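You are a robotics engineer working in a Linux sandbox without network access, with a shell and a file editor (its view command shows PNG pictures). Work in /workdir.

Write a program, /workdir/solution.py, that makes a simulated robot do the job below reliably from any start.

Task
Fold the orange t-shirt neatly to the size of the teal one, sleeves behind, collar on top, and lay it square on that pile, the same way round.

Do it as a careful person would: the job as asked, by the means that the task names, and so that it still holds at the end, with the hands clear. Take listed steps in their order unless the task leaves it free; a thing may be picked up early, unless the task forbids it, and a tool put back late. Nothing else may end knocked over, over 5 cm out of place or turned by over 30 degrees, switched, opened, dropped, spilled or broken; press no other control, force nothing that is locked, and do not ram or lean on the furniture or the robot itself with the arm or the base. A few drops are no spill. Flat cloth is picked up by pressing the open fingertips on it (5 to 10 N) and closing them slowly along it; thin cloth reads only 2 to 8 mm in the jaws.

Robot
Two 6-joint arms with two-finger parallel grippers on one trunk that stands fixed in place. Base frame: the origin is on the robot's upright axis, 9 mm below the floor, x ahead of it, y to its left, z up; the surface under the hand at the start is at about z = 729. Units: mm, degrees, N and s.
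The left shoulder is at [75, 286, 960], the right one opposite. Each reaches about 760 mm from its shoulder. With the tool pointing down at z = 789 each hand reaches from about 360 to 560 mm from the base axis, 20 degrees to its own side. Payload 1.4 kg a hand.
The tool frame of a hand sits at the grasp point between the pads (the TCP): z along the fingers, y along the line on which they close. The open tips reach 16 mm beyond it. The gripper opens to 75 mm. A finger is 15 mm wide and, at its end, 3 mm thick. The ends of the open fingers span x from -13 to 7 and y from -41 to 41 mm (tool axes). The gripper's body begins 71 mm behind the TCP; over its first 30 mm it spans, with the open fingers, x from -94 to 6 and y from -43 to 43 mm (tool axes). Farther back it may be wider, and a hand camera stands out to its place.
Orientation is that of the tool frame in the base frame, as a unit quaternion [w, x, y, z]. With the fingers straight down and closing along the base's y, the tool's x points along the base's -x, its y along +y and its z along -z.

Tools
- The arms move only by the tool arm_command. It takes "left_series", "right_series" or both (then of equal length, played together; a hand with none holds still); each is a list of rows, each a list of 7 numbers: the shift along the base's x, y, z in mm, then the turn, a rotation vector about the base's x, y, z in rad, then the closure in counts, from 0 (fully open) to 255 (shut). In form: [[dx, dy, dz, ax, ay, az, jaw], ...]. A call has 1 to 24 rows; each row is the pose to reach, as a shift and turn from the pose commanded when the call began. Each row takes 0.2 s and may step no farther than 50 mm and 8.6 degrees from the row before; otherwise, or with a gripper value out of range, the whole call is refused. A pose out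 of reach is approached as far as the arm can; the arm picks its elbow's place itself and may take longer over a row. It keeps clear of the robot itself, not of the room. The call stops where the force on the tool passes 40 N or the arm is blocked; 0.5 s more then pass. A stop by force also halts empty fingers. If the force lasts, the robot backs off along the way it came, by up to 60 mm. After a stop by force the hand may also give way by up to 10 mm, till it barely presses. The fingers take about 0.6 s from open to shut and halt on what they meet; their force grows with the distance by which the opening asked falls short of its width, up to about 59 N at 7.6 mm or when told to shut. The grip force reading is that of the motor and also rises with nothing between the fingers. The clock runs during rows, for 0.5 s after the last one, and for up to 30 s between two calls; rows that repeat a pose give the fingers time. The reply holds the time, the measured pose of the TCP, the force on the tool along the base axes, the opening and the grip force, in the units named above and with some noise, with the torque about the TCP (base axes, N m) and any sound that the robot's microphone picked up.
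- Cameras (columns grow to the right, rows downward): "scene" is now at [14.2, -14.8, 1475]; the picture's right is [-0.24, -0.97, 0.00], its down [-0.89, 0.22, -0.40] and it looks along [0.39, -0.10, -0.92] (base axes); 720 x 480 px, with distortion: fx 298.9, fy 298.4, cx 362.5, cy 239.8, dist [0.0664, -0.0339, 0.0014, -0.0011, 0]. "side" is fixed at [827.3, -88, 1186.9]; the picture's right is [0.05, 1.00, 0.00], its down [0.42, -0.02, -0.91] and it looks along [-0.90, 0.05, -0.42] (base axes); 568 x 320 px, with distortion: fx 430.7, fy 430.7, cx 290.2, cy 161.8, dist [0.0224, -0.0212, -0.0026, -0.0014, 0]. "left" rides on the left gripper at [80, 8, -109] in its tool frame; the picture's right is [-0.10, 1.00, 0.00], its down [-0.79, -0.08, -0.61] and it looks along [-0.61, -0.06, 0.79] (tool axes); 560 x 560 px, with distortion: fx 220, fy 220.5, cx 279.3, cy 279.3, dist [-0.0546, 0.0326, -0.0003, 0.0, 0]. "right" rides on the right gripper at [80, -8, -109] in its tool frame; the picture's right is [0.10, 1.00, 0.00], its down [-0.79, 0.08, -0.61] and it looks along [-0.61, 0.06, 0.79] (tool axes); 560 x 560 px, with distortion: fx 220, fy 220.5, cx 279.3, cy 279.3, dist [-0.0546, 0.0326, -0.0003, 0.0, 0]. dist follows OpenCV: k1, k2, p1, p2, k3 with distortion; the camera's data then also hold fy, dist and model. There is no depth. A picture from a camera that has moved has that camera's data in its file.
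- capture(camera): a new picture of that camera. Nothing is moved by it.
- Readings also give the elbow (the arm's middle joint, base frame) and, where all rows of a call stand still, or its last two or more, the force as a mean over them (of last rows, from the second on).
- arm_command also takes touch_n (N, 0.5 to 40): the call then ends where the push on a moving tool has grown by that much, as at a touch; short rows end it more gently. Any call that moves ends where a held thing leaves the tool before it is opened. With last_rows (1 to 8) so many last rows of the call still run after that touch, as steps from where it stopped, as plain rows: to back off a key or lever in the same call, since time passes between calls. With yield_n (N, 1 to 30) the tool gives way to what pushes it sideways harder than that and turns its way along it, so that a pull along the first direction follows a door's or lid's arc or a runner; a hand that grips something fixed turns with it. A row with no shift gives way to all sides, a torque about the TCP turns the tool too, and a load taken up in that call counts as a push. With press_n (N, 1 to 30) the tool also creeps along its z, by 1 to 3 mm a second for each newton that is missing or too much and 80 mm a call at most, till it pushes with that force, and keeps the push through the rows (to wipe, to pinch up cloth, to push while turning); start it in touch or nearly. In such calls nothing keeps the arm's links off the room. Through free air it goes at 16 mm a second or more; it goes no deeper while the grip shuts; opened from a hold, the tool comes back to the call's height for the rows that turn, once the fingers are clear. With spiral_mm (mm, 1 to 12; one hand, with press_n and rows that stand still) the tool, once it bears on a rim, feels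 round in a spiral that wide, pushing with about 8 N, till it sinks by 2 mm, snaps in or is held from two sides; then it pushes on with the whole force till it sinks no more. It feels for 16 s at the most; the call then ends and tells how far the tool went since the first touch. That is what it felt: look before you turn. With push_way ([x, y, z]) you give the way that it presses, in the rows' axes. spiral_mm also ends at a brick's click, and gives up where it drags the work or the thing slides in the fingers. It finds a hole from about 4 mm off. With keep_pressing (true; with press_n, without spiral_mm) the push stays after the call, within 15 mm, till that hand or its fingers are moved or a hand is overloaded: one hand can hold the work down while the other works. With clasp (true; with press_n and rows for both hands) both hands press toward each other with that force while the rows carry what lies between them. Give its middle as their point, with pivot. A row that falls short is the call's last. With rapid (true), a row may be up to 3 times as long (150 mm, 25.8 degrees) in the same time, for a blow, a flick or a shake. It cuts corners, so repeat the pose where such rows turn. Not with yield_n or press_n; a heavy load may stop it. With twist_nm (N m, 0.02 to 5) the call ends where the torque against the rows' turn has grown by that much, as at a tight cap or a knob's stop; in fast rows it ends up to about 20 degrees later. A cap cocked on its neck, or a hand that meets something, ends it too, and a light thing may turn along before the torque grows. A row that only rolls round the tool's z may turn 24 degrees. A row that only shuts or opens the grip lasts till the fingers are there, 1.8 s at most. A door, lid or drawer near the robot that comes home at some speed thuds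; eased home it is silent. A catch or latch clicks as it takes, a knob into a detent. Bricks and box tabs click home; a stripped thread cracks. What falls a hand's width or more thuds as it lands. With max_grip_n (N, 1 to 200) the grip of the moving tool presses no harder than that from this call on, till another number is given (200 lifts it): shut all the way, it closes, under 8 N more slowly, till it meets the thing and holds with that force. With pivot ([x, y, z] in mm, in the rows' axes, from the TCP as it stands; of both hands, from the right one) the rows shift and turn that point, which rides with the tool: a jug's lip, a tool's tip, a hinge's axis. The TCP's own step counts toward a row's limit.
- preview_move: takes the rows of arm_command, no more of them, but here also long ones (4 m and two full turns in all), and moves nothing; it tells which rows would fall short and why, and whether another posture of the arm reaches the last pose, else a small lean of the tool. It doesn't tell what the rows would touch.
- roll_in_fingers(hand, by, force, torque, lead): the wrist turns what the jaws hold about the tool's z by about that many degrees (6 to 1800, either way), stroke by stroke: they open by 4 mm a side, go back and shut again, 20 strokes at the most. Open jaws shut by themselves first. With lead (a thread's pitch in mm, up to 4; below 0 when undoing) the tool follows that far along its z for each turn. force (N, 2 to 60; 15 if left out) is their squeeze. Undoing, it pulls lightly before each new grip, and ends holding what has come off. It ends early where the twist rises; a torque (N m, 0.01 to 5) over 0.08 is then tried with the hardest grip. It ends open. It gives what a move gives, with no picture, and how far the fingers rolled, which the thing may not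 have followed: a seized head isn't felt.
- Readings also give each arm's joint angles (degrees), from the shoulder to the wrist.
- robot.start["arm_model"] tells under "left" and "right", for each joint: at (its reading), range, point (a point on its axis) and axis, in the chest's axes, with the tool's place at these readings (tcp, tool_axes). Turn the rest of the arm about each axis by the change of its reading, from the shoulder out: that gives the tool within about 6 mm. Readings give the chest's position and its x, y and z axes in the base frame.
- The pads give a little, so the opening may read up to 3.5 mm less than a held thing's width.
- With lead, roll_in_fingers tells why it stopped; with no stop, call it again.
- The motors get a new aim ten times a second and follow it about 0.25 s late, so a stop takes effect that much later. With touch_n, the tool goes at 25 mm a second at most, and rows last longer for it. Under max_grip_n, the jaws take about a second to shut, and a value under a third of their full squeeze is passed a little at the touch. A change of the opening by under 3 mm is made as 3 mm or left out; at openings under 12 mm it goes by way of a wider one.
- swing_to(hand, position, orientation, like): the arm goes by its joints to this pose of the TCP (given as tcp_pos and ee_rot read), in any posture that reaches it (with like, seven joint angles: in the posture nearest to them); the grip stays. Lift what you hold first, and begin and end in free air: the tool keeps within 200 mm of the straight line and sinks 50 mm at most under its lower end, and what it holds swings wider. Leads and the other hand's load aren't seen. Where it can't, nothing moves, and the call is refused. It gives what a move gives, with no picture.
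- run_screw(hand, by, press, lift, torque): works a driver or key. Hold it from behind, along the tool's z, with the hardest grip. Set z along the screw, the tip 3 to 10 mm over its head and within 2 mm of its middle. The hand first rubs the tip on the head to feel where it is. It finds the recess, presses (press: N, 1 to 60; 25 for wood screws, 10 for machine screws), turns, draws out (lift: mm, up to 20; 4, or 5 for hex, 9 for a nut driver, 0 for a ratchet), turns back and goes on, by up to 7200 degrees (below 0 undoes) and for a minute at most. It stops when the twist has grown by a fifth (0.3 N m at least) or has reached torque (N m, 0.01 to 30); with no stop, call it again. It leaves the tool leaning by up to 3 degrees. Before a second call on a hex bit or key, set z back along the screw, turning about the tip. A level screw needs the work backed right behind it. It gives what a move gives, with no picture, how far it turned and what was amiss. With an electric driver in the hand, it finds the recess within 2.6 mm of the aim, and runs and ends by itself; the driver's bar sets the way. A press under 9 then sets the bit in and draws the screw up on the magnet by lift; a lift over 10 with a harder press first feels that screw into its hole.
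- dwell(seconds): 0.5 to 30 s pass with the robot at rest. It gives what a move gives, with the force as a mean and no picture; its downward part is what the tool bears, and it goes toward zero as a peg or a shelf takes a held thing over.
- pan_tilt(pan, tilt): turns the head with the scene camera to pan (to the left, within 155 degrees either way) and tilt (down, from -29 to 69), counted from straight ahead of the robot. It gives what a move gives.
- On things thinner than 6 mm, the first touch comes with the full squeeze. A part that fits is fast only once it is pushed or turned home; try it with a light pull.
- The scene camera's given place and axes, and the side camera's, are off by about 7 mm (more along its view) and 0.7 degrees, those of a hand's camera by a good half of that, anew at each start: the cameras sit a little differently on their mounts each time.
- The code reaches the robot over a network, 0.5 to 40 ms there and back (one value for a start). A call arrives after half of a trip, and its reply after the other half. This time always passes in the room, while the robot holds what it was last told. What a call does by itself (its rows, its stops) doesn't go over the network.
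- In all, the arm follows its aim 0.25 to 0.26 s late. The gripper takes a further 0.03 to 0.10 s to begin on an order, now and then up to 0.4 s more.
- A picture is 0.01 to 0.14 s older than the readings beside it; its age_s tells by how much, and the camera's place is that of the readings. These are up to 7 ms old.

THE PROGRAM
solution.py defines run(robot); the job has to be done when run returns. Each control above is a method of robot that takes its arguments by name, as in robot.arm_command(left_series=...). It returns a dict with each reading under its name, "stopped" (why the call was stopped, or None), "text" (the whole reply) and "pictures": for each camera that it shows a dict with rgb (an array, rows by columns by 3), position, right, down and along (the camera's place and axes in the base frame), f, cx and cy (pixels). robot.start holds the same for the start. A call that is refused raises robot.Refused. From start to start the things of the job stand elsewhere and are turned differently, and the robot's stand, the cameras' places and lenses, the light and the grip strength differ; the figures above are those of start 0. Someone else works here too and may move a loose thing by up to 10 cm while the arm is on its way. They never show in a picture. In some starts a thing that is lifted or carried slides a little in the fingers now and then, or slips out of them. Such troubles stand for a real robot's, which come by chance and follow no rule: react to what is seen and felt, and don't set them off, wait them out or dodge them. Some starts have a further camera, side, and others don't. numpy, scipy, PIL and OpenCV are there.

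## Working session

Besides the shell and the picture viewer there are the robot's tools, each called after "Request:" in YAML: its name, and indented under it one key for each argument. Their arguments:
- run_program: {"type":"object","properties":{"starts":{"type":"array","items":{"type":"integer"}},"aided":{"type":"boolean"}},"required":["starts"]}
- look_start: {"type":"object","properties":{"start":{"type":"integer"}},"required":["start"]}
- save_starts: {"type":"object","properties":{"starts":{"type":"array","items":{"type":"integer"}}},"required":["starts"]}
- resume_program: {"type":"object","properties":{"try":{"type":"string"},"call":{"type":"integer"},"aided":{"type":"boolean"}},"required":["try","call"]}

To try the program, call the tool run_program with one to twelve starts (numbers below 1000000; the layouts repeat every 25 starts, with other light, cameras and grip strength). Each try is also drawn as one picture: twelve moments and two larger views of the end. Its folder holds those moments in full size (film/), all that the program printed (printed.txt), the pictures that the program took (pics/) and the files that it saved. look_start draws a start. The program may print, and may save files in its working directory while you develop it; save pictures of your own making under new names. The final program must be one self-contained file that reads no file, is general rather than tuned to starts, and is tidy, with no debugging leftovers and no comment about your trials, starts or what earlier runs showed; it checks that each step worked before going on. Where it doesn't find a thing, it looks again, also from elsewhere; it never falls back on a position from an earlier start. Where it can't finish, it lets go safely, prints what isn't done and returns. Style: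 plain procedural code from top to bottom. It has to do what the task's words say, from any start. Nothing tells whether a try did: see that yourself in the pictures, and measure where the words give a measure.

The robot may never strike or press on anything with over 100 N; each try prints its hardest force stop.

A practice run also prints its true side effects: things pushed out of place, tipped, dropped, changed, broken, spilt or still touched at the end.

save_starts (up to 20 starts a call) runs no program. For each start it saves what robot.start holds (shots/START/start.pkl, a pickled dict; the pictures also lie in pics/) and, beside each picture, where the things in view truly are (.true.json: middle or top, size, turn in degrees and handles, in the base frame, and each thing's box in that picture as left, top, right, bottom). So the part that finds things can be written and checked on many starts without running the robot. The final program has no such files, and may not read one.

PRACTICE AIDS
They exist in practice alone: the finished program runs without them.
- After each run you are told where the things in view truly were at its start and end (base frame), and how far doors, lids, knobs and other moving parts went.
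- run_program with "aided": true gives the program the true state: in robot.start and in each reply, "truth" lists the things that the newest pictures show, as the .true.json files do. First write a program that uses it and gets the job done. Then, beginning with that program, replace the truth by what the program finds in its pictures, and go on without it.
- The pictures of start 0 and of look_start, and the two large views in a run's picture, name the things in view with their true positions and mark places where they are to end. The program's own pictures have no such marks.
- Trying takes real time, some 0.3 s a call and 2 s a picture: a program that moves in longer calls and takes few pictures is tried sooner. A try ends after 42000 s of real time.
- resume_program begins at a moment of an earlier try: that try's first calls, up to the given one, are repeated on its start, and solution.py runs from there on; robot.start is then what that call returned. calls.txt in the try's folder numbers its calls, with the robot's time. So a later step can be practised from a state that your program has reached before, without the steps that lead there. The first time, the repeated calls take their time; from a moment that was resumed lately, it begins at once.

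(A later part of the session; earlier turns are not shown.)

```bash
cd /workdir/dev && cat b_vision.py
```

```text
# ---------------------------------------------------------------- seeing
# Pictures are redrawn as plan views: GRID holds the place on the table of each of their cells.

CELL = 2.0
CORNER = np.array([-200.0, -1000.0])
GRID = CORNER + CELL * np.stack(np.meshgrid(np.arange(750), np.arange(1000)), -1)


def project(picture, points):
    """The pixels at which a camera sees these points."""
    d = np.asarray(points, float) - picture["position"]
    depth = np.maximum(d @ picture["along"], 1e-3)
    x, y = d @ picture["right"] / depth, d @ picture["down"] / depth
    k1, k2, p1, p2, k3 = picture.get("dist", np.zeros(5))
    r2 = x * x + y * y
    radial = 1 + k1 * r2 + k2 * r2 ** 2 + k3 * r2 ** 3
    u = x * radial + 2 * p1 * x * y + p2 * (r2 + 2 * x * x)
    v = y * radial + p1 * (r2 + 2 * y * y) + 2 * p2 * x * y
    pixels = np.stack([picture["f"] * u + picture["cx"], picture.get("fy", picture["f"]) * v + picture["cy"]], -1)
    pixels[r2 > 2.6] = -1000
    return pixels


def resample(picture, places, height):
    """The colours that the picture shows at a grid of places on a level plane."""
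    pixels = project(picture, np.dstack([places, np.full(places.shape[:2], height)])).astype(np.float32)
    return cv2.remap(picture["rgb"], pixels[..., 0], pixels[..., 1], cv2.INTER_LINEAR).astype(np.float32)


def corrected(picture, fix):
    """The picture with its camera shifted and turned by fix, given in the camera's own axes."""
    axes = np.stack([picture["right"], picture["down"], picture["along"]], -1)
    right, down, along = (axes @ Rotation.from_rotvec(fix[3:6], degrees=True).as_matrix()).T
    return dict(picture, position=picture["position"] + axes @ fix[:3], right=right, down=down, along=along)


def balanced(picture):
    """The picture without its colour cast, judged by the grey table ahead of the robot."""
    colours = resample(picture, every(np.arange(300, 800, 10), np.arange(-400, 400, 10))[None], 720)[0]
    grey = np.median(colours[np.ptp(colours, axis=1) < 0.3 * (colours.max(1) - 50)], 0)
    return dict(picture, rgb=(picture["rgb"] * (grey.mean() / grey)).astype(np.float32))


def look(job):
    return balanced(corrected(job["robot"].capture(camera="scene")["pictures"]["scene"], job["camera_fix"]))


def find_fingertip(picture, pos, rot, side):
    """Where one open fingertip should be, the pixel at which it shows, and how clearly it does."""
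    tip = pos + rot @ [5, side * 39, 15]
    end, root = project(picture, [tip, pos + rot @ [-12, side * 43, -25]])
    along = unit(end - root)
    back = -np.arange(1.0, 7.0)
    flank = 2 - back / 4
    probes = (np.outer(np.r_[back, back, back, 1.5, 2.5], along)
              + np.outer(np.r_[0 * back, flank, -flank, 0, 0], [-along[1], along[0]]))
    shifts = np.arange(-15, 15.1, 0.5)
    tries = end + np.stack(np.meshgrid(shifts, shifts), -1).reshape(-1, 2)
    light = np.log(picture["rgb"].max(-1).astype(np.float32) + 25)
    seen = ndimage.map_coordinates(light, (tries[:, None] + probes).T[::-1], order=1, mode="nearest")
    finger, one_side, other_side, beyond = np.split(seen, [6, 12, 18])
    score = (np.minimum(one_side, other_side) - finger).mean(0) + beyond.min(0) - finger[:2].mean(0)
    return tip, tries[score.argmax()], score.max()


def is_orange(rgb):
    red, green, blue = np.moveaxis(rgb, -1, 0)
    return (red - blue > np.minimum(0.2 * (red + blue + 20), 58)) & (red > np.minimum(1.03 * green, 220))


def is_teal(rgb):
    red, green, blue = np.moveaxis(rgb, -1, 0)
    return (green - red > 0.12 * (green + red + 20)) & (abs(green - blue) < 0.55 * (green - red)) & (green > 90)


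def behind_shelf(picture, places, height):
    """Which places the shelf hides from the scene camera, with a margin."""
    eye = picture["position"]
    share = (eye[2] - SHELF_MIDDLE[2] - SHELF_HALF[2]) / (eye[2] - height)
    return (abs(eye[:2] + share * (places - eye[:2]) - SHELF_MIDDLE[:2]) < SHELF_HALF[:2] + 22).all(-1)


def largest_outline(mask, least_area):
    contours = cv2.findContours(mask.astype(np.uint8), cv2.RETR_EXTERNAL, cv2.CHAIN_APPROX_NONE)[0]
    contours = [c for c in contours if cv2.contourArea(c) * CELL ** 2 > least_area]
    return CORNER + CELL * max(contours, key=cv2.contourArea)[:, 0] if contours else None


def distance_to(points, polygon):
    """How far each point is from the polygon's edge."""
    edges = np.roll(polygon, -1, 0) - polygon
    offsets = points[:, None] - polygon
    share = np.clip((offsets * edges).sum(-1) / ((edges ** 2).sum(-1) + 1e-9), 0, 1)
    return np.linalg.norm(offsets - share[..., None] * edges, axis=-1).min(1)


def outside_box(places, pose, size):
    """How far places lie outside a rectangle about a pose; negative inside it."""
    beyond = abs(local(places, pose)) - np.asarray(size) / 2
    return np.linalg.norm(over(beyond), axis=-1) - over(-beyond.max(-1))


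def mirrored(half):
    half = np.array(half, float)
    return np.vstack([half, half[::-1] * [-1, 1]])


TABLE_SIZE = (1275.0, 700.0)
PILE_HEIGHT = 42.0
PILE_SIZE = np.array([187.0, 227.0])
FOLDED_SHAPE = mirrored([(45, -111), (81, -106), (87, -40), (88, 76), (82, 86), (61, 93), (49, 103), (39, 96), (15, 92)])


def find_pile(job, picture):
    """The pile's pose (its middle and the heading of its collar), or None. Once known, it may be partly covered."""
    height = job["table_z"] + PILE_HEIGHT - 8
    view = resample(picture, GRID, height)
    outline = largest_outline(is_teal(view), 5000)
    if outline is None:
        return None
    columns, rows = np.round((outline - CORNER) / CELL).astype(int).T
    covered = cv2.dilate(cv2.erode(is_orange(view).astype(np.uint8), np.ones((5, 5))), np.ones((15, 15)))
    edge = outline[~behind_shelf(picture, outline, height) & (covered[rows, columns] == 0)][::2]
    if len(edge) < 40:
        return None
    known = job["pile"]

    def misses(pose):
        change = [] if known is None else (pose - known) / [40, 40, 3]
        return np.r_[distance_to(local(edge, pose), FOLDED_SHAPE), change]

    guesses = [np.r_[edge.mean(0) - shift * way(angle), angle if known is None else known[2]]
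               for angle in range(0, 360, 30) for shift in (0, 60)]
    best = min((least_squares(misses, guess, loss="cauchy", f_scale=3, max_nfev=30) for guess in guesses),
               key=lambda fit: fit.cost)
    return np.r_[best.x[:2], wrap(best.x[2])] if np.percentile(best.fun, 75) < 8 else None


def find_table(job, picture):
    """The pose of the table-sized rectangle that best covers the plain surface round the pile."""
    steps = 8.0 * np.arange(-170, 171)
    offsets = np.stack(np.meshgrid(steps, steps), -1)
    places = job["pile"][:2] + offsets
    view = resample(dict(picture, rgb=cv2.GaussianBlur(picture["rgb"], (0, 0), 1.5)), places, job["table_z"])
    seen = view.any(-1) & ~behind_shelf(picture, places, job["table_z"])
    light = np.log(view + 20)
    tint = light - light.mean(-1, keepdims=True)
    near_pile = seen & ~is_orange(view) & (abs(outside_box(places, job["pile"], PILE_SIZE) - 90) < 40)
    off_tint = np.linalg.norm(tint - np.median(tint[near_pile], 0), axis=-1)
    grain = ndimage.uniform_filter(np.hypot(*np.gradient(light.mean(-1))), 3)
    plain = np.exp(-(off_tint / 0.05) ** 2 - (grain / 0.03) ** 2)
    plain = np.where(seen, plain, 0.4).astype(np.float32)
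    best_score, best_pose = -1.0, None
    for angle in np.arange(-90, 90, 1.0):
        cells = ((placed(offsets, [0, 0, angle]) - steps[0]) / 8).astype(np.float32)
        score = cv2.blur(cv2.remap(plain, cells[..., 0], cells[..., 1], cv2.INTER_LINEAR),
                         [round(size / 8) for size in TABLE_SIZE], borderType=cv2.BORDER_CONSTANT)
        if score.max() > best_score:
            middle = placed(offsets.reshape(-1, 2)[score.argmax()], np.r_[job["pile"][:2], angle])
            best_score, best_pose = score.max(), np.r_[middle, angle]
    return best_pose


def find_shirt(job, picture, height=6.0):
    """The outline of the orange shirt, taken to lie this high over the table, or None."""
    on_table = outside_box(GRID, job["table"], TABLE_SIZE) < 15
    mask = is_orange(resample(picture, GRID, job["table_z"] + height)) & on_table
    return largest_outline(ndimage.binary_opening(mask, np.ones((2, 2))), 3000)


# The flat shirt: u to the left of its middle line, v up from the hem.
SHIRT_LENGTH, SHIRT_WIDTH = 428.0, 302.0
NECK_MARKS = mirrored([(6, -12), (18, -11), (29, -9), (39, -4), (47, 0), (54, -7), (62, -15), (76, -19), (92, -23),
                       (108, -27)])


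def find_neck(outline, expected, marks=NECK_MARKS):
    """The pose between the two points of the collar, near the expected one; their distance; and the misfit."""
    polygon = cv2.approxPolyDP(outline.astype(np.float32), 1.2, True)[:, 0]

    def misses(guess):
        widening, left_slope, right_slope = guess[3:]
        u, v = marks.T
        points = np.c_[u + widening * np.clip(u / 47, -1, 1), v + (left_slope * over(u, 60) + right_slope * over(-u, 60)) / 50]
        return np.r_[distance_to(placed(points, guess), polygon), guess[3:] / 3, (guess[2] - expected[2]) / 4,
                     np.full(4, local(guess[:2], expected)[0] / 16)]

    guesses = [np.r_[placed([u, edge_along(outline, expected, u, True) + 10], expected), expected[2], 0, 0, 0]
               for u in range(-45, 46, 15)]
    best = min((least_squares(misses, guess, loss="soft_l1", f_scale=3, max_nfev=30) for guess in guesses),
               key=lambda fit: fit.cost)
    return best.x[:3], 94 + 2 * best.x[3], best.cost


def collar_mark(picture, neck, height):
    """How clearly the deep seam of the front collar shows below the pose between the collar's points."""
    across, down = np.meshgrid(np.arange(-100.0, 101, 2), np.arange(0.0, 141, 2))
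    light = np.log(resample(picture, placed(np.dstack([across, -down]), neck), height).sum(-1) + 10)
    dark = cv2.GaussianBlur(light, (0, 0), 2.5) - cv2.GaussianBlur(light, (0, 0), 1)
    dark = np.tanh(dark / (3 * np.median(abs(dark[15:, 20:-20])) + 1e-4))
    marks = []
    for width, depth in itertools.product((19, 21, 23, 25), (18, 24, 30)):
        seam = np.zeros((19, 51), np.float32)
        cv2.ellipse(seam, (25, 18 - depth), (width, depth), 0, 0, 180, 1.0)
        marks.append(cv2.matchTemplate(dark, seam / seam.sum(), cv2.TM_CCORR)[10:26, 19:32].max())
    return max(marks)


def find_corners(outline):
    """The outline's outward corners and, for each, the direction that leads into the cloth."""
    ahead, behind = (unit(np.roll(outline, shift, 0) - outline) for shift in (14, -14))
    sharpness = ndimage.gaussian_filter1d((ahead * behind).sum(-1), 1.5, mode="wrap")
    inward = unit(ahead + behind)
    peaks = (sharpness > -0.72) & (sharpness == ndimage.maximum_filter1d(sharpness, 17, mode="wrap"))
    return [(outline[k], inward[k]) for k in np.flatnonzero(peaks)
            if depth_in(outline, outline[k] + 8 * inward[k]) > 0]


def depth_in(outline, place):
    return cv2.pointPolygonTest(outline.astype(np.float32), place.tolist(), True)


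def farthest(outline, headings):
    """The outline's farthest point in each of these directions."""
    return outline[np.argmax(outline @ way(headings).T, 0)]


def lower_corners(outline, down):
    """Both ends of the edge that lies farthest this way, or, if that is no whole edge, the farthest point alone."""
    ends = farthest(outline, [down - 35, down + 35])
    if np.linalg.norm(ends[0] - ends[1]) < 235 or min(bulge(outline, ends)) < -20:
        return farthest(outline, [down])
    return farthest(outline, heading(ends[0] - ends[1]) + np.array([45, 135]))


def bulge(outline, ends):
    """How far the outline stands out beyond the straight line between two of its points."""
    return [depth_in(outline, place) for place in np.linspace(*ends, 9)]


def edge_along(outline, pose, u, far):
    """Where the line at u of this frame meets the outline at its near or far end (as v)."""
    points = local(outline, pose)
    crossing = points[abs(points[:, 0] - u) < abs(points[:, 0] - u).min() + 3, 1]
    return crossing.max() if far else crossing.min()


def sides_at(outline, pose, levels):
    """The right and left edge (as u) of the outline at each level v of this frame."""
    u, v = local(outline, pose).T
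    bands = [u[abs(v - level) < abs(v - level).min() + 4] for level in levels]
    return np.array([(band.min(), band.max()) for band in bands])
```

```bash
cd /workdir/dev && cat d_steps.py
```

```text
# ---------------------------------------------------------------- getting to know the place

def search(job, find):
    """Looks for something, turning the head if it doesn't show straight ahead. Gives it and the picture."""
    for pan, tilt in [(0, 60), (-35, 60), (35, 60), (0, 45), (-70, 55), (70, 55)]:
        if job["head"] != (pan, tilt):
            job["reply"] = job["robot"].pan_tilt(pan=pan, tilt=tilt)
            job["head"] = (pan, tilt)
        picture = look(job)
        found = find(job, picture)
        if found is not None:
            break
    return found, picture


def see_shirt(job, height=6.0):
    """The outline of the shirt, taken to lie this high, and the picture. Also notes where the pile is now."""
    outline, picture = search(job, lambda job, picture: find_shirt(job, picture, height))
    if outline is None:
        raise LookupError("the orange t-shirt was not found")
    if not shut_hands(job) and depth_in(outline, job["pile"][:2]) < -40:
        pile = find_pile(job, picture)
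        if pile is not None:
            if np.linalg.norm(pile - job["pile"]) > 10:
                job["plans"] = None
            job["pile"] = pile
    return outline, picture


def feel_table(job, outline):
    """Finds the table's height by lowering a hand on a bare spot until it is held up."""
    spots = every(np.arange(320, 561, 20), np.arange(-500, 501, 20))
    room = np.minimum(free_room(job, spots), [-depth_in(outline, spot) for spot in spots])
    costs = np.array([abs(np.linalg.norm(spots - BASE[hand][:2], axis=-1) - 440) + 5 * over(100, room) for hand in HANDS])
    which, k = np.unravel_index(costs.argmin(), costs.shape)
    hand, spot = HANDS[which], spots[k]
    rot = tool_rot(heading(spot - BASE[hand][:2]), 15)
    travel(job, {hand: stance_at(above(job, spot, 140), rot, 30)})
    play(job, {hand: [stance_at(above(job, spot, height), rot, 30) for height in (100, 65, 45, 36, 28, 20, 12)]})
    for start in range(4, -60, -16):
        play(job, {hand: [stance_at(above(job, spot, height), rot, 30) for height in (start, start - 8)]})
        reached = tip_of(measured(job, hand))[2]
        if job["reply"]["stopped"] or reached > tip_of(job["aim"][hand])[2] + 12:
            job["table_z"] = reached - 5
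            break
    let_go(job, [hand])


def calibrate_camera(job, outline):
    """Finds how the scene camera sits on its mount by showing it the fingertips over the table."""
    sightings = []
    for x, y, yaw in [(400, 580, 35), (340, 350, 10), (570, 290, 0), (490, 110, 0), (310, 130, 0)]:
        places = {hand: np.array([x, SIDE[hand] * y]) for hand in HANDS}
        rots = {hand: tool_rot(SIDE[hand] * yaw, np.interp(x, [400, 570], [0, 15])) for hand in HANDS}
        high = {hand: stance_at(above(job, places[hand], 145), rots[hand], 75) for hand in HANDS}
        travel(job, high)
        picture = look(job)
        sightings += [find_fingertip(picture, *measured(job, hand), -SIDE[hand]) for hand in HANDS]
        low = {hand: stance_at(above(job, places[hand], 70), rots[hand], 75)
               for hand in HANDS if depth_in(outline, places[hand]) < -70}
        if low:
            play(job, {hand: line(high[hand], low[hand], 3) for hand in low})
            picture = look(job)
            sightings += [find_fingertip(picture, *measured(job, hand), -SIDE[hand]) for hand in low]
            travel(job, high)
    park(job)
    tips, pixels, scores = map(np.array, zip(*sightings))
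    weights = np.clip(scores - 0.5, 0, 1)[:, None]

    def misses(fix):
        return np.r_[(weights * (project(corrected(picture, fix), tips) - pixels)).ravel(),
                     fix / [6, 6, 10, 0.6, 0.6, 0.6]]

    job["camera_fix"] = least_squares(misses, np.zeros(6), loss="soft_l1").x


def survey(job):
    """Finds the pile, the table and its height."""
    for calibrated in (False, True):
        job["pile"], picture = search(job, find_pile)
        if job["pile"] is None:
            raise LookupError("the pile of folded shirts was not found")
        job["table"] = find_table(job, picture)
        if not calibrated:
            outline, _ = see_shirt(job)
            feel_table(job, outline)
            calibrate_camera(job, outline)


# ---------------------------------------------------------------- spreading the shirt out

def turned_grips(grips, hands, pose):
    """The grips' orientations, set upright, once they are side by side in the pose's frame, the first on the left."""
    first, second = (grips[hand][0] for hand in hands)
    turn = pose[2] + 90 - heading(first - second)
    return {hand: tool_rot(heading(rot[:, 1]) - 90 + turn) for hand, (_, rot) in grips.items()}


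def lift_taut(job, grips, height):
    """Lifts two grips over the table and draws them apart until the cloth is taut. Gives their span, or None."""
    left, right = (grips[hand][0] for hand in HANDS)
    span = np.linalg.norm(left - right) - 15
    poses = every(np.arange(400, 561, 20), np.arange(-120, 121, 20), np.arange(-20, 21, 5))
    edge = sum(over(60 + outside_box(placed([u, 0], poses), job["table"], TABLE_SIZE)) for u in (-220, 0, 220))
    pose = poses[np.argmin(edge + np.linalg.norm((poses - [460, 0, 0]) * [1, 1, 4], axis=-1) ** 2 / 150)]
    raised = {hand: [(above(job, place, rise), rot) for rise in (60, 160)] for hand, (place, rot) in grips.items()}
    rots = turned_grips(grips, HANDS, pose)
    for hand in HANDS:
        raised[hand].append((above(job, placed([SIDE[hand] * span / 2, 0], pose), height), rots[hand]))
    holding = carry(job, raised, [35, 55, 70])
    while holding and span < 600:
        reached = np.linalg.norm(tip_of(measured(job, "left")) - tip_of(measured(job, "right")))
        if span - reached > 22:
            return reached - 0.35 * (span - reached)
        span += 40
        rots = {hand: job["aim"][hand][1] for hand in HANDS}
        holding = follow(job, pose, {hand: [(SIDE[hand] * span / 2, 0, height)] for hand in HANDS}, rots, [40])
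    return None


def trail_out(job, hand):
    """Lifts the shirt by one hand and, keeping hold, lays it drawn out so that the other hand can reach its end."""
    route = [(0, 330, 560), (0, 400, 500), (0, 40, 70), (0, 0, 40)]
    cost = (route_cost({hand: route}) + 2 * ground_cost(job, every([-50, 50], [0, 150, 300, 450]))
            + route_cost({hand: 2 * route[-1:], OTHER[hand]: [(0, 320), (0, 450)]}))
    pose = LAY_POSES[cost.argmin()]
    tip, rot = tip_of(job["aim"][hand]), tool_rot(heading(pose[:2] - BASE[hand][:2]), 15)
    rise = (*local(tip[:2], pose), max(200, tip[2] - job["table_z"]))
    job["down"] = pose[2]
    if not follow(job, pose, {hand: [rise] + route}, {hand: rot}, [50, 70, 30, 55, 25]):
        let_go(job, [hand])


def set_down(job):
    """After a slip or a stop: lays down what is still held and parks the arms."""
    holding = [hand for hand in HANDS if holds(job, hand)][:1]
    idle = [hand for hand in HANDS if hand not in holding]
    if not holding:
        let_go(job, shut_hands(job) or HANDS)
        return
    let_go(job, idle)
    trail_out(job, holding[0])


def hanging_outline(job, span):
    """The outline of the hanging shirt: x down from the hands, y toward the left one."""
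    left, right = (tip_of(measured(job, hand)) for hand in HANDS)
    middle, (drop, across) = (left + right) / 2, np.moveaxis(GRID, -1, 0)
    view = resample(look(job), middle[:2] + across[..., None] * unit(left - right)[:2], middle[2] - drop)
    mask = is_orange(view) & (drop > 0) & (drop < 430) & (abs(across) < span / 2 + 50)
    outline = largest_outline(ndimage.binary_opening(mask, iterations=8), 15000)
    return every([0, 330], [-150, 150])[[0, 1, 3, 2]] if outline is None else outline


def corner_grips(job, outline):
    """Grips on two far-apart corners, by preference on such as hung low before; or None."""
    spots = [(corner + (bite(job) + 6) * inward, heading(inward)) for corner, inward in find_corners(outline)]
    spots = [spot for spot in spots if firm_ground(job, spot[0])]
    down = np.zeros(2) if job["down"] is None else way(job["down"])

    def length(pair):
        return np.linalg.norm(pair[0][0] - pair[1][0])

    pairs = list(itertools.combinations(spots, 2))
    pairs = [pair for pair in pairs if length(pair) > np.clip(0.75 * max(map(length, pairs)), 150, 250)]
    pairs.sort(key=lambda pair: length(pair) + max(place @ down for place, _ in pair), reverse=True)
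    return next(filter(None, (grips_for(job, pair, 0.3) for pair in pairs)), None)


def lower_grips(job, outline, kept):
    """Grips on what hung lowest before the shirt was laid down, or None; and whether they may be on the hem."""
    if job["down"] is None or job["misses"] > 3:
        return None, False
    corners = lower_corners(outline, job["down"])
    if len(corners) + len(kept) != 2:
        return None, False
    if kept:
        near = outline[np.linalg.norm(outline - corners, axis=-1) < 45]
        inwards, orders = heading(near.mean(0) - corners - 3 * way(job["down"])), [[OTHER[hand] for hand in kept]]
    else:
        inwards, orders = heading(corners[0] - corners[-1]) - np.array([135, 45]), itertools.permutations(HANDS)
    spots = list(zip(corners + (bite(job) + 8) * way(inwards), inwards))
    cost, grips = cheapest(choose_grips(job, dict(zip(hands, spots)), 0.3) for hands in orders)
    if cost > OUT_OF_REACH or not all(firm_ground(job, place) for place, _ in spots):
        return None, False
    return grips, not kept and max(bulge(outline, corners)) < 30


def plan_open_lay(job, span, outline):
    """The pose and the routes by which the hanging shirt is laid flat with its lower corners within reach."""
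    drop, choices = outline[:, 0].max(), []
    profile = [(drop + 45, drop + 70), (drop + 35, drop + 25), (60, 55), (30, 18), (0, 12)]
    footprint = np.r_[outline[::len(outline) // 20 + 1], [outline.mean(0), (0, span / 2), (0, -span / 2)]]
    for hands in itertools.permutations(HANDS):
        to_frame = np.array([[0, 1], [SIDE[hands[0]], 0]])
        routes = side_by_side(hands, span, profile)
        corners = 1.05 * farthest(outline, [-40, 40]) @ to_frame
        cost = (route_cost(routes) + 8 * ground_cost(job, footprint @ to_frame)
                + 2 * route_cost({hands[int(u < 0)]: [(u, v)] for u, v in corners})
                + sum(3 * over(80, free_room(job, placed(corner, LAY_POSES))) for corner in corners))
        choices.append((cost.min(), LAY_POSES[cost.argmin()], routes))
    return cheapest(choices)[1:]


def lay_open(job, grips, span):
    """Lays the hanging shirt flat. If only one corner hung low, the hand that is farther from it keeps its hold."""
    pose, routes = plan_open_lay(job, span, hanging_outline(job, span))
    if not follow(job, pose, routes, turned_grips(grips, routes, pose), [60, 20, 50, 30, 20]):
        set_down(job)
        return
    corners, keeper = lower_corners(see_shirt(job)[0], pose[2]), None
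    if len(corners) == 1:
        keeper = max(HANDS, key=lambda hand: np.linalg.norm(placed(routes[hand][-1], pose) - corners[0]))
        if job["keepers"][-2:] == [keeper, keeper]:
            keeper = OTHER[keeper]
    print("PLAN open", pose, corners.ravel(), keeper)
    job["keepers"].append(keeper)
    job["down"] = pose[2]
    let_go(job, [hand for hand in HANDS if hand != keeper])


def draw_nearer(job, outline):
    """Takes the outermost bit of the shirt that one hand can reach and trails it out between the arms."""
    middle = outline.mean(0)
    edges = sorted(outline[::8], key=lambda place: -np.linalg.norm(place - middle))
    for deeper, edge in itertools.product((6, 40), edges):
        inward = unit(middle - edge)
        place = edge + (bite(job) + deeper) * inward
        grips = firm_ground(job, place) and grips_for(job, [(place, heading(inward))], 0.3)
        if grips:
            if pinch(job, grips):
                trail_out(job, *grips)
            return


def take_by_hem(job):
    """Lifts the shirt by its hem and gives the grips and their span; or spreads it out further and gives None."""
    outline, _ = see_shirt(job)
    print("STEP")
    kept = {hand: (tip_of(job["aim"][hand])[:2], job["aim"][hand][1]) for hand in shut_hands(job)}
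    grips, by_hem = lower_grips(job, outline, kept)
    if kept and not grips:
        let_go(job, kept)
        return None
    grips = grips or corner_grips(job, outline)
    if not grips:
        draw_nearer(job, outline)
    elif pinch(job, grips):
        grips.update(kept)
        job["down"] = None
        span = lift_taut(job, grips, 500 if by_hem else 480)
        if span is None:
            set_down(job)
        elif by_hem and 255 < span < 330:
            return grips, min(span, 292)
        else:
            lay_open(job, grips, span)
    return None
```

```bash
cd /workdir/dev && cat e_fold.py
```

```text
# ---------------------------------------------------------------- folding the sides
# The shirt hangs by the corners of its hem and its top is laid down. One hand, the keeper, holds on to its corner;
# the other takes the shoulder on that side. Laid face down by these two, that side falls over the back.
# In both lays the first of the hands is on the pose's left; side is 1 if that one is the keeper, else -1.

COLLAR_LAY = [(130, 490), (55, 420), (-50, 380), (-150, 330), (-240, 272), (-310, 220)]
SIDE_LAY = [(420, 405), (70, 50), (35, 18), (0, 12)]
SIDE_SPAN = 372.0  # from the hem's corner to the grip on the shoulder
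SHOULDER_GRIP = 99.0  # from the middle line
KEEPER_REST = np.array([185.0, -300.0, 130.0])
FRONT, UNCLEAR, BACK = 1, 0, -1  # which face of the shirt is up
FLIP_COST = 150.0  # for a side lay that leaves the front up and has to be repeated from the other side


def arc(start, end, rise):
    """A route over which an edge is turned from one point (u, v) to another."""
    turns = np.linspace(0, np.pi, 7)[1:]
    return np.c_[start + np.outer(1 - np.cos(turns), np.subtract(end, start)) / 2, 14 + rise * over(np.sin(turns)) ** 1.6]


def turn_over(job, grips, pose, routes, onward):
    """Carries an edge over and lets go of it while moving onward, which uncurls it. False if it was lost before."""
    rots = {hand: rot for hand, (_, rot) in grips.items()}
    done = follow(job, pose, routes, rots, [28] * len(routes["left"]))
    if done:
        set_gap(job, HANDS, 24)
        follow(job, pose, {hand: route[-1] + onward + np.outer([0, 40], UP) for hand, route in routes.items()}, rots, [15, 25])
    let_go(job, HANDS, 24)
    return done


def plan_lays(job):
    """For each order of the hands and each keeper: the cost and the best pose of the collar's lay, and of the side's."""
    if job["plans"]:
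        return job["plans"]
    collar_lays, side_lays = {}, {}
    top = np.r_[every([-170, -60, 60, 170], [0, -120]), every([-120, 0, 120], [70, -200])]
    body = np.r_[every([-225, -120, -15, 90, 190], [5, 100, 190, 280]), [(-165, 350), (-90, 320)]]
    askew_to_camera = over(abs((LAY_POSES[:, :2] * way(LAY_POSES[:, 2] + 90)).sum(-1)), 40)
    top_cost = 4 * ground_cost(job, top) + 1.5 * askew_to_camera
    for side in (1, -1):
        body_cost = 6 * ground_cost(job, body * [side, 1])
        for hands in itertools.permutations(HANDS):
            keeper, other = hands[::side]
            cost = (top_cost + 0.7 * route_cost(side_by_side(hands, SHIRT_WIDTH, COLLAR_LAY))
                    + 2 * route_cost({keeper: [KEEPER_REST * [side, 1, 1]], other: [(side * SHOULDER_GRIP, -50)]}))
            collar_lays[hands, keeper] = cost.min(), LAY_POSES[cost.argmin()]
            cost = (body_cost + route_cost(side_by_side(hands, SIDE_SPAN, SIDE_LAY[::3]))
                    + 2 * route_cost({keeper: [(side * 160, 270)], other: [(-side * 155, 330)]}))
            side_lays[hands, keeper] = cost.min(), LAY_POSES[cost.argmin()]
    job["plans"] = collar_lays, side_lays
    return job["plans"]


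def choose_side_lay(job, hands, keeper, face):
    """After this lay of the collar: the cost, the hands' order and the pose of the side's lay, and the face then up."""
    choices = []
    for order, next_face in ((hands, -face), (hands[::-1], face)):
        cost, pose = plan_lays(job)[1][order, keeper]
        choices.append((cost + FLIP_COST * (next_face == FRONT), order, pose, next_face))
    return cheapest(choices)


def lay_collar(job, grips, span):
    """Lays the shirt's top down. Gives the hands' order, the keeper, the pose and the face that is up; or None."""
    wished = tuple(grips)
    for attempt in range(2):
        _, hands, keeper, pose = cheapest(
            (cost + 2 * over(cost, 250) + choose_side_lay(job, hands, keeper, FRONT)[0] + 150 * (hands != wished),
             hands, keeper, pose)
            for (hands, keeper), (cost, pose) in plan_lays(job)[0].items())
        upright = turned_grips(grips, hands, pose)
        splayed = {hand: turned(at(way(pose[2]), 0), tilt) @ upright[hand] for hand, tilt in zip(hands, (-25, 25))}
        if not (follow(job, pose, side_by_side(hands, span, COLLAR_LAY[:1]), upright, [45])
                and follow(job, pose, side_by_side(hands, span, COLLAR_LAY[1:]), splayed, [35, 40, 40, 40, 35])):
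            set_down(job)
            return None
        outline, picture = see_shirt(job)
        neck, width, misfit = find_neck(outline, pose)
        mark = collar_mark(picture, neck, job["table_z"] + 6)
        print("PLAN collar %.0f w%.0f m%.2f" % (misfit, width, mark), np.r_[placed([0, -100], neck), neck[2]], local(neck[:2], pose), pose, keeper)
        if misfit < 60 and 72 < width < 116 and not 0.4 < mark < 0.5:
            return hands, keeper, pose, FRONT if mark > 0.45 else BACK
        if attempt > 0 and misfit < 105:
            return hands, keeper, pose, UNCLEAR
        carry(job, {hand: [(above(job, tip_of(job["aim"][hand]), 490), upright[hand])] for hand in HANDS}, [55])
        wished = hands[::-1] if mark < 0.4 else hands
    lay_open(job, grips, span)
    return None


def shoulder_spot(job, outline, neck, side):
    """The place on the shoulder where its side is to fold, and the heading to close along."""
    u = side * SHOULDER_GRIP
    return placed([u, np.clip(edge_along(outline, neck, u, True), -55, -10) - bite(job) - 4], neck), neck[2] + 90


def take_shoulder(job, hand, side, pose):
    """Pinches the shoulder of the top that was laid at this pose. Gives the grip, or None."""
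    for _ in range(4):
        outline, _ = see_shirt(job)
        neck, width, cost = find_neck(outline, pose)
        print("PLAN neck %.0f w%.0f" % (cost, width), np.r_[placed([0, -100], neck), neck[2]], local(neck[:2], pose))
        cost, grips = choose_grips(job, {hand: shoulder_spot(job, outline, neck, side)}, 2.0)
        if cost < OUT_OF_REACH and pinch(job, grips, 42):
            return grips[hand]
    return None


def lay_side(job, grips, hands, side, pose):
    """Lifts the shirt by hem corner and shoulder, lays it flat and turns that corner in. False if a hand lost it."""
    raised = {hand: [(above(job, place, max(height, tip_of(job["aim"][hand])[2] - job["table_z"])), rot)
                     for height in (60, 190, 330)] for hand, (place, rot) in grips.items()}
    rots, corner = turned_grips(grips, hands, pose), np.array([side * SIDE_SPAN / 2, 0])
    done = (carry(job, raised, [35, 55, 55])
            and follow(job, pose, side_by_side(hands, SIDE_SPAN, SIDE_LAY[:1]), rots, [45])
            and follow(job, pose, side_by_side(hands, SIDE_SPAN, SIDE_LAY[1:]), rots, [65, 30, 20])
            and follow(job, pose, {hands[::side][0]: arc(corner, corner + [-side * 2, 110], 52)}, rots, [25] * 6))
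    if done:
        let_go(job, HANDS, 34)
    else:
        set_down(job)
    return done


def measure_half_folded(outline, side, pose):
    """Of the shirt as the side's lay leaves it: the neck's pose, or None; how far from the middle line the fold runs."""
    expected = np.r_[placed([-side * 230, 90], pose), pose[2] - side * 95]
    neck, _, misfit = find_neck(outline, expected, NECK_MARKS[side * NECK_MARKS[:, 0] > -70])
    corner = outline[np.argmax(local(outline, neck) @ [side, -1])]
    neck[2] = heading(neck[:2] - corner + side * SHIRT_WIDTH / 2 * way(neck[2] + 90))
    fold = -(side * sides_at(outline, neck, [-70, -130, -190, -370])).min(1)
    print("PLAN S1 %.0f" % misfit, np.r_[placed([side * 60, -210], neck), neck[2]], fold, local(corner, neck))
    return (neck if misfit < 60 and local(corner, neck)[1] < 45 - SHIRT_LENGTH else None), fold


def take_open_side(job, hands, side, pose):
    """Pinches the hem's corner and the shoulder on the side that lies open. Gives the grips, or None."""
    keeper, other = hands[::side]
    for _ in range(3):
        outline, _ = see_shirt(job)
        neck, _ = measure_half_folded(outline, side, pose)
        if neck is None:
            break
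        inward = neck[2] - side * 45
        corner = farthest(outline, inward + 180) + (bite(job) + 8) * way(inward)
        cost, grips = choose_grips(job, {keeper: (corner, inward), other: shoulder_spot(job, outline, neck, side)}, 1.0)
        if cost < OUT_OF_REACH and pinch(job, grips, 42):
            return grips
    return None


def fold_first_side(job, grips, hands, keeper, pose, face):
    """Lays the shirt face down with one side over its back. Gives the hands' order, the side and the pose; or None."""
    side = 1 if hands[0] == keeper else -1
    rest, rots = KEEPER_REST * [side, 1, 1], turned_grips(grips, hands, pose)
    let_go(job, [OTHER[keeper]])
    shoulder = follow(job, pose, {keeper: [rest]}, rots, [40]) and take_shoulder(job, OTHER[keeper], side, pose)
    if not shoulder:
        set_down(job)
        return None
    grips = {keeper: (placed(rest, pose), rots[keeper]), OTHER[keeper]: shoulder}
    _, hands, pose, face = choose_side_lay(job, hands, keeper, face)
    side = 1 if hands[0] == keeper else -1
    for lays in range(1, 5):
        if not grips or not lay_side(job, grips, hands, side, pose):
            break
        outline, picture = see_shirt(job)
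        neck, fold = measure_half_folded(outline, side, pose)
        if neck is not None:
            print("PLAN face", face, collar_mark(picture, neck, job["table_z"] + 6))
            if collar_mark(picture, neck, job["table_z"] + 6) > (0.6 if face == BACK else 0.45):
                face = FRONT
            elif face == BACK and 66 < fold[:3].mean() < 104:
                return hands, side, pose
        grips, face = lays < 4 and take_open_side(job, hands, side, pose), BACK if face == FRONT else FRONT
        job["down"] = None if grips else pose[2]
    return None


def fold_second_side(job, hands, side, pose):
    """Turns the other sleeve and side over the back. Gives the heading of the collar, or None."""
    keeper, other = hands[::side]
    for _ in range(3):
        outline, _ = see_shirt(job)
        neck, first_fold = measure_half_folded(outline, side, pose)
        if neck is None:
            break
        points = local(outline, neck) * [side, 1]
        tip, corner = (points[np.argmax(points @ outward)] for outward in ([1, 0.45], [1, -1]))
        starts = {other: tip - bite(job) * np.array([1.4, 0.8]), keeper: corner - bite(job) * np.array([1.4, -1.0])}
        folds = {other: np.clip(186 - first_fold[:3].mean(), 90, 112), keeper: np.clip(174 - first_fold[3], 92, 106)}
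        cost, grips = choose_grips(job, {hand: (placed(start * [side, 1], neck), neck[2] + 90)
                                         for hand, start in starts.items()}, 0.3)
        if cost < OUT_OF_REACH and pinch(job, grips, 42):
            routes = {hand: arc((u, v), (2 * folds[hand] - u, v), 0.85 * (u - folds[hand])) * [side, 1, 1]
                      for hand, (u, v) in starts.items()}
            return neck[2] if turn_over(job, grips, neck, routes, [-side * 45, 0, 8]) else None
    return None


# ---------------------------------------------------------------- folding in half

HALF_SPAN = 120.0
HALF_LINE = -234.0  # the grips on the shoulders are mirrored in this line
HALF_FOLD = np.array([(0.04, 52), (0.16, 112), (0.34, 147), (0.56, 140), (0.79, 91), (0.95, 43), (1, 30)])  # share, height
STRIP_MARKS = [(0, -85), (0, -335)]  # where the strip is pressed to slide it
STRIP_MIDDLE, FOLDED_MIDDLE = (0, -210), (0, -345)


def measure_strip(outline, collar):
    """The pose of the strip's collar end, in line with the middles of both its ends; None if it is no neat strip."""
    pose = np.r_[outline.mean(0), collar]
    levels = np.array([-395.0, -370, -345, -110, -85, -60])
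    for _ in range(3):
        pose[:2] = placed([0, local(outline, pose)[:, 1].max()], pose)
        slope, offset = np.polyfit(levels, sides_at(outline, pose, levels).mean(1), 1)
        pose = np.r_[placed([offset, 0], pose), pose[2] + np.degrees(np.arctan(slope))]
    width, length = np.ptp(local(outline, pose), axis=0)
    print("PLAN strip %.0f %.0f" % (width, length), np.r_[placed([0, -210], pose), pose[2]], np.ptp(sides_at(outline, pose, np.arange(-60, -401, -40)), axis=1))
    return pose if 150 < width < 210 and abs(length - SHIRT_LENGTH) < 35 else None


def between(start, goal, share, pivot=(0.0, 0.0)):
    """The pose part of the way to the goal, if the point pivot of the frame goes straight."""
    angle = start[..., 2] + share * wrap(goal[..., 2] - start[..., 2])
    middle = (1 - share) * placed(pivot, start) + share * placed(pivot, goal)
    origin = placed(np.negative(pivot), np.concatenate([middle, angle[..., None]], -1))
    return np.concatenate([origin, angle[..., None]], -1)


def pressing_rots(job, hand, mark, poses):
    """The cost and the orientations in which a hand stays on a point of the cloth as this passes through poses."""
    places = placed(mark, poses)
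    turns = np.round((poses[:, 2] - poses[0, 2]) / 5).astype(int)
    order = np.array([np.roll(np.arange(len(GRIP_ROTS)).reshape(-1, 72), -turn, 1) for turn in turns])
    costs = np.array([pressing_cost(job, hand, place)[picks] for place, picks in zip(places, order)])
    total = costs.min(1).mean(0) + 0.1 * abs(wrap(2 * (GRIP_YAWS[:72] - poses[0, 2])))
    yaw = total.argmin()
    return total[yaw], [GRIP_ROTS[picks[cost[:, yaw].argmin(), yaw]] for picks, cost in zip(order, costs)]


def slide(job, marks, poses):
    """Presses open fingertips on points of the folded shirt and slides it, as it lies, through the poses."""
    waypoints = {}
    for hand, mark in marks.items():
        places, rots = placed(mark, poses), pressing_rots(job, hand, mark, poses)[1]
        ground = ground_at(job, places[0])
        waypoints[hand] = ([(above(job, places[0], ground + 40), rots[0])]
                           + [(above(job, place, ground + 8) - 0.3 * give_of(hand, place), rot)
                              for place, rot in zip(places, rots)]
                           + [(above(job, places[-1], ground + height), rots[-1]) for height in (6, 40, 130)])
    grips = {hand: (points[0][0][:2], points[0][1]) for hand, points in waypoints.items()}
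    if hover(job, grips, 75) and carry(job, waypoints, [40, 10] + [15] * (len(poses) - 1) + [2, 18, 50]):
        park(job)
    else:
        let_go(job, marks, 75)


def plan_half_fold(job, strip, marks):
    """The best pose of the strip for carrying its collar away from the robot, over its hem."""
    footprint = every([-95, 0, 95], np.linspace(0, -440, 5))
    beside = plan_draw(job)[0]
    cost = (route_cost(side_by_side(HANDS[::-1], HALF_SPAN, [(-38, 0), (-425, 30), (-470, 30)]), 116)
            + 0.5 * route_cost({hand: [(*mark, 0)] for hand, mark in marks.items()}, 140)
            + 0.5 * abs(wrap(LAY_POSES[:, 2] - 180)) + 10 * over(abs(wrap(LAY_POSES[:, 2] - strip[2])), 125)
            + 0.15 * np.linalg.norm(placed(FOLDED_MIDDLE, LAY_POSES) - beside[:2], axis=-1)
            + sum(8 * over(15, free_room(job, placed((u, 0), LAY_POSES))) for u in (-70, 70)))
    for share, weight in ((0.25, 2), (0.5, 2), (0.75, 2), (1, 6)):
        cost += weight * ground_cost(job, footprint, between(strip, LAY_POSES, share, STRIP_MIDDLE))
    return LAY_POSES[cost.argmin()]


def fold_in_half(job, collar, ends):
    """Slides the strip to where both hands have room and folds it in half. Gives the collar's new heading, or None."""
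    marks = dict(zip(ends, STRIP_MARKS))
    strip = measure_strip(see_shirt(job, 12)[0], collar)
    if strip is None:
        return None
    goal = plan_half_fold(job, strip, marks)
    slide(job, marks, np.array([between(strip, goal, share, STRIP_MIDDLE) for share in np.linspace(0, 1, 8)]))
    for _ in range(3):
        outline, _ = see_shirt(job, 12)
        strip = measure_strip(outline, goal[2])
        if strip is None:
            break
        starts = {hand: (u, np.clip(edge_along(outline, strip, u, True), -25, -10) - bite(job) - 3)
                  for hand, u in zip(HANDS, (-HALF_SPAN / 2, HALF_SPAN / 2))}
        cost, grips = choose_grips(job, {hand: (placed(start, strip), strip[2]) for hand, start in starts.items()}, 1.0)
        outer_finger_lower = turned(at(way(strip[2] + 90), 0), 5)
        if cost < OUT_OF_REACH and pinch(job, {hand: (place, outer_finger_lower @ rot) for hand, (place, rot) in grips.items()}, 44):
            routes = {hand: np.array([(u, v + 2 * share * (HALF_LINE - v), height) for share, height in HALF_FOLD])
                      for hand, (u, v) in starts.items()}
            return strip[2] + 180 if turn_over(job, grips, strip, routes, [0, -48, -6]) else None
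    return None
```

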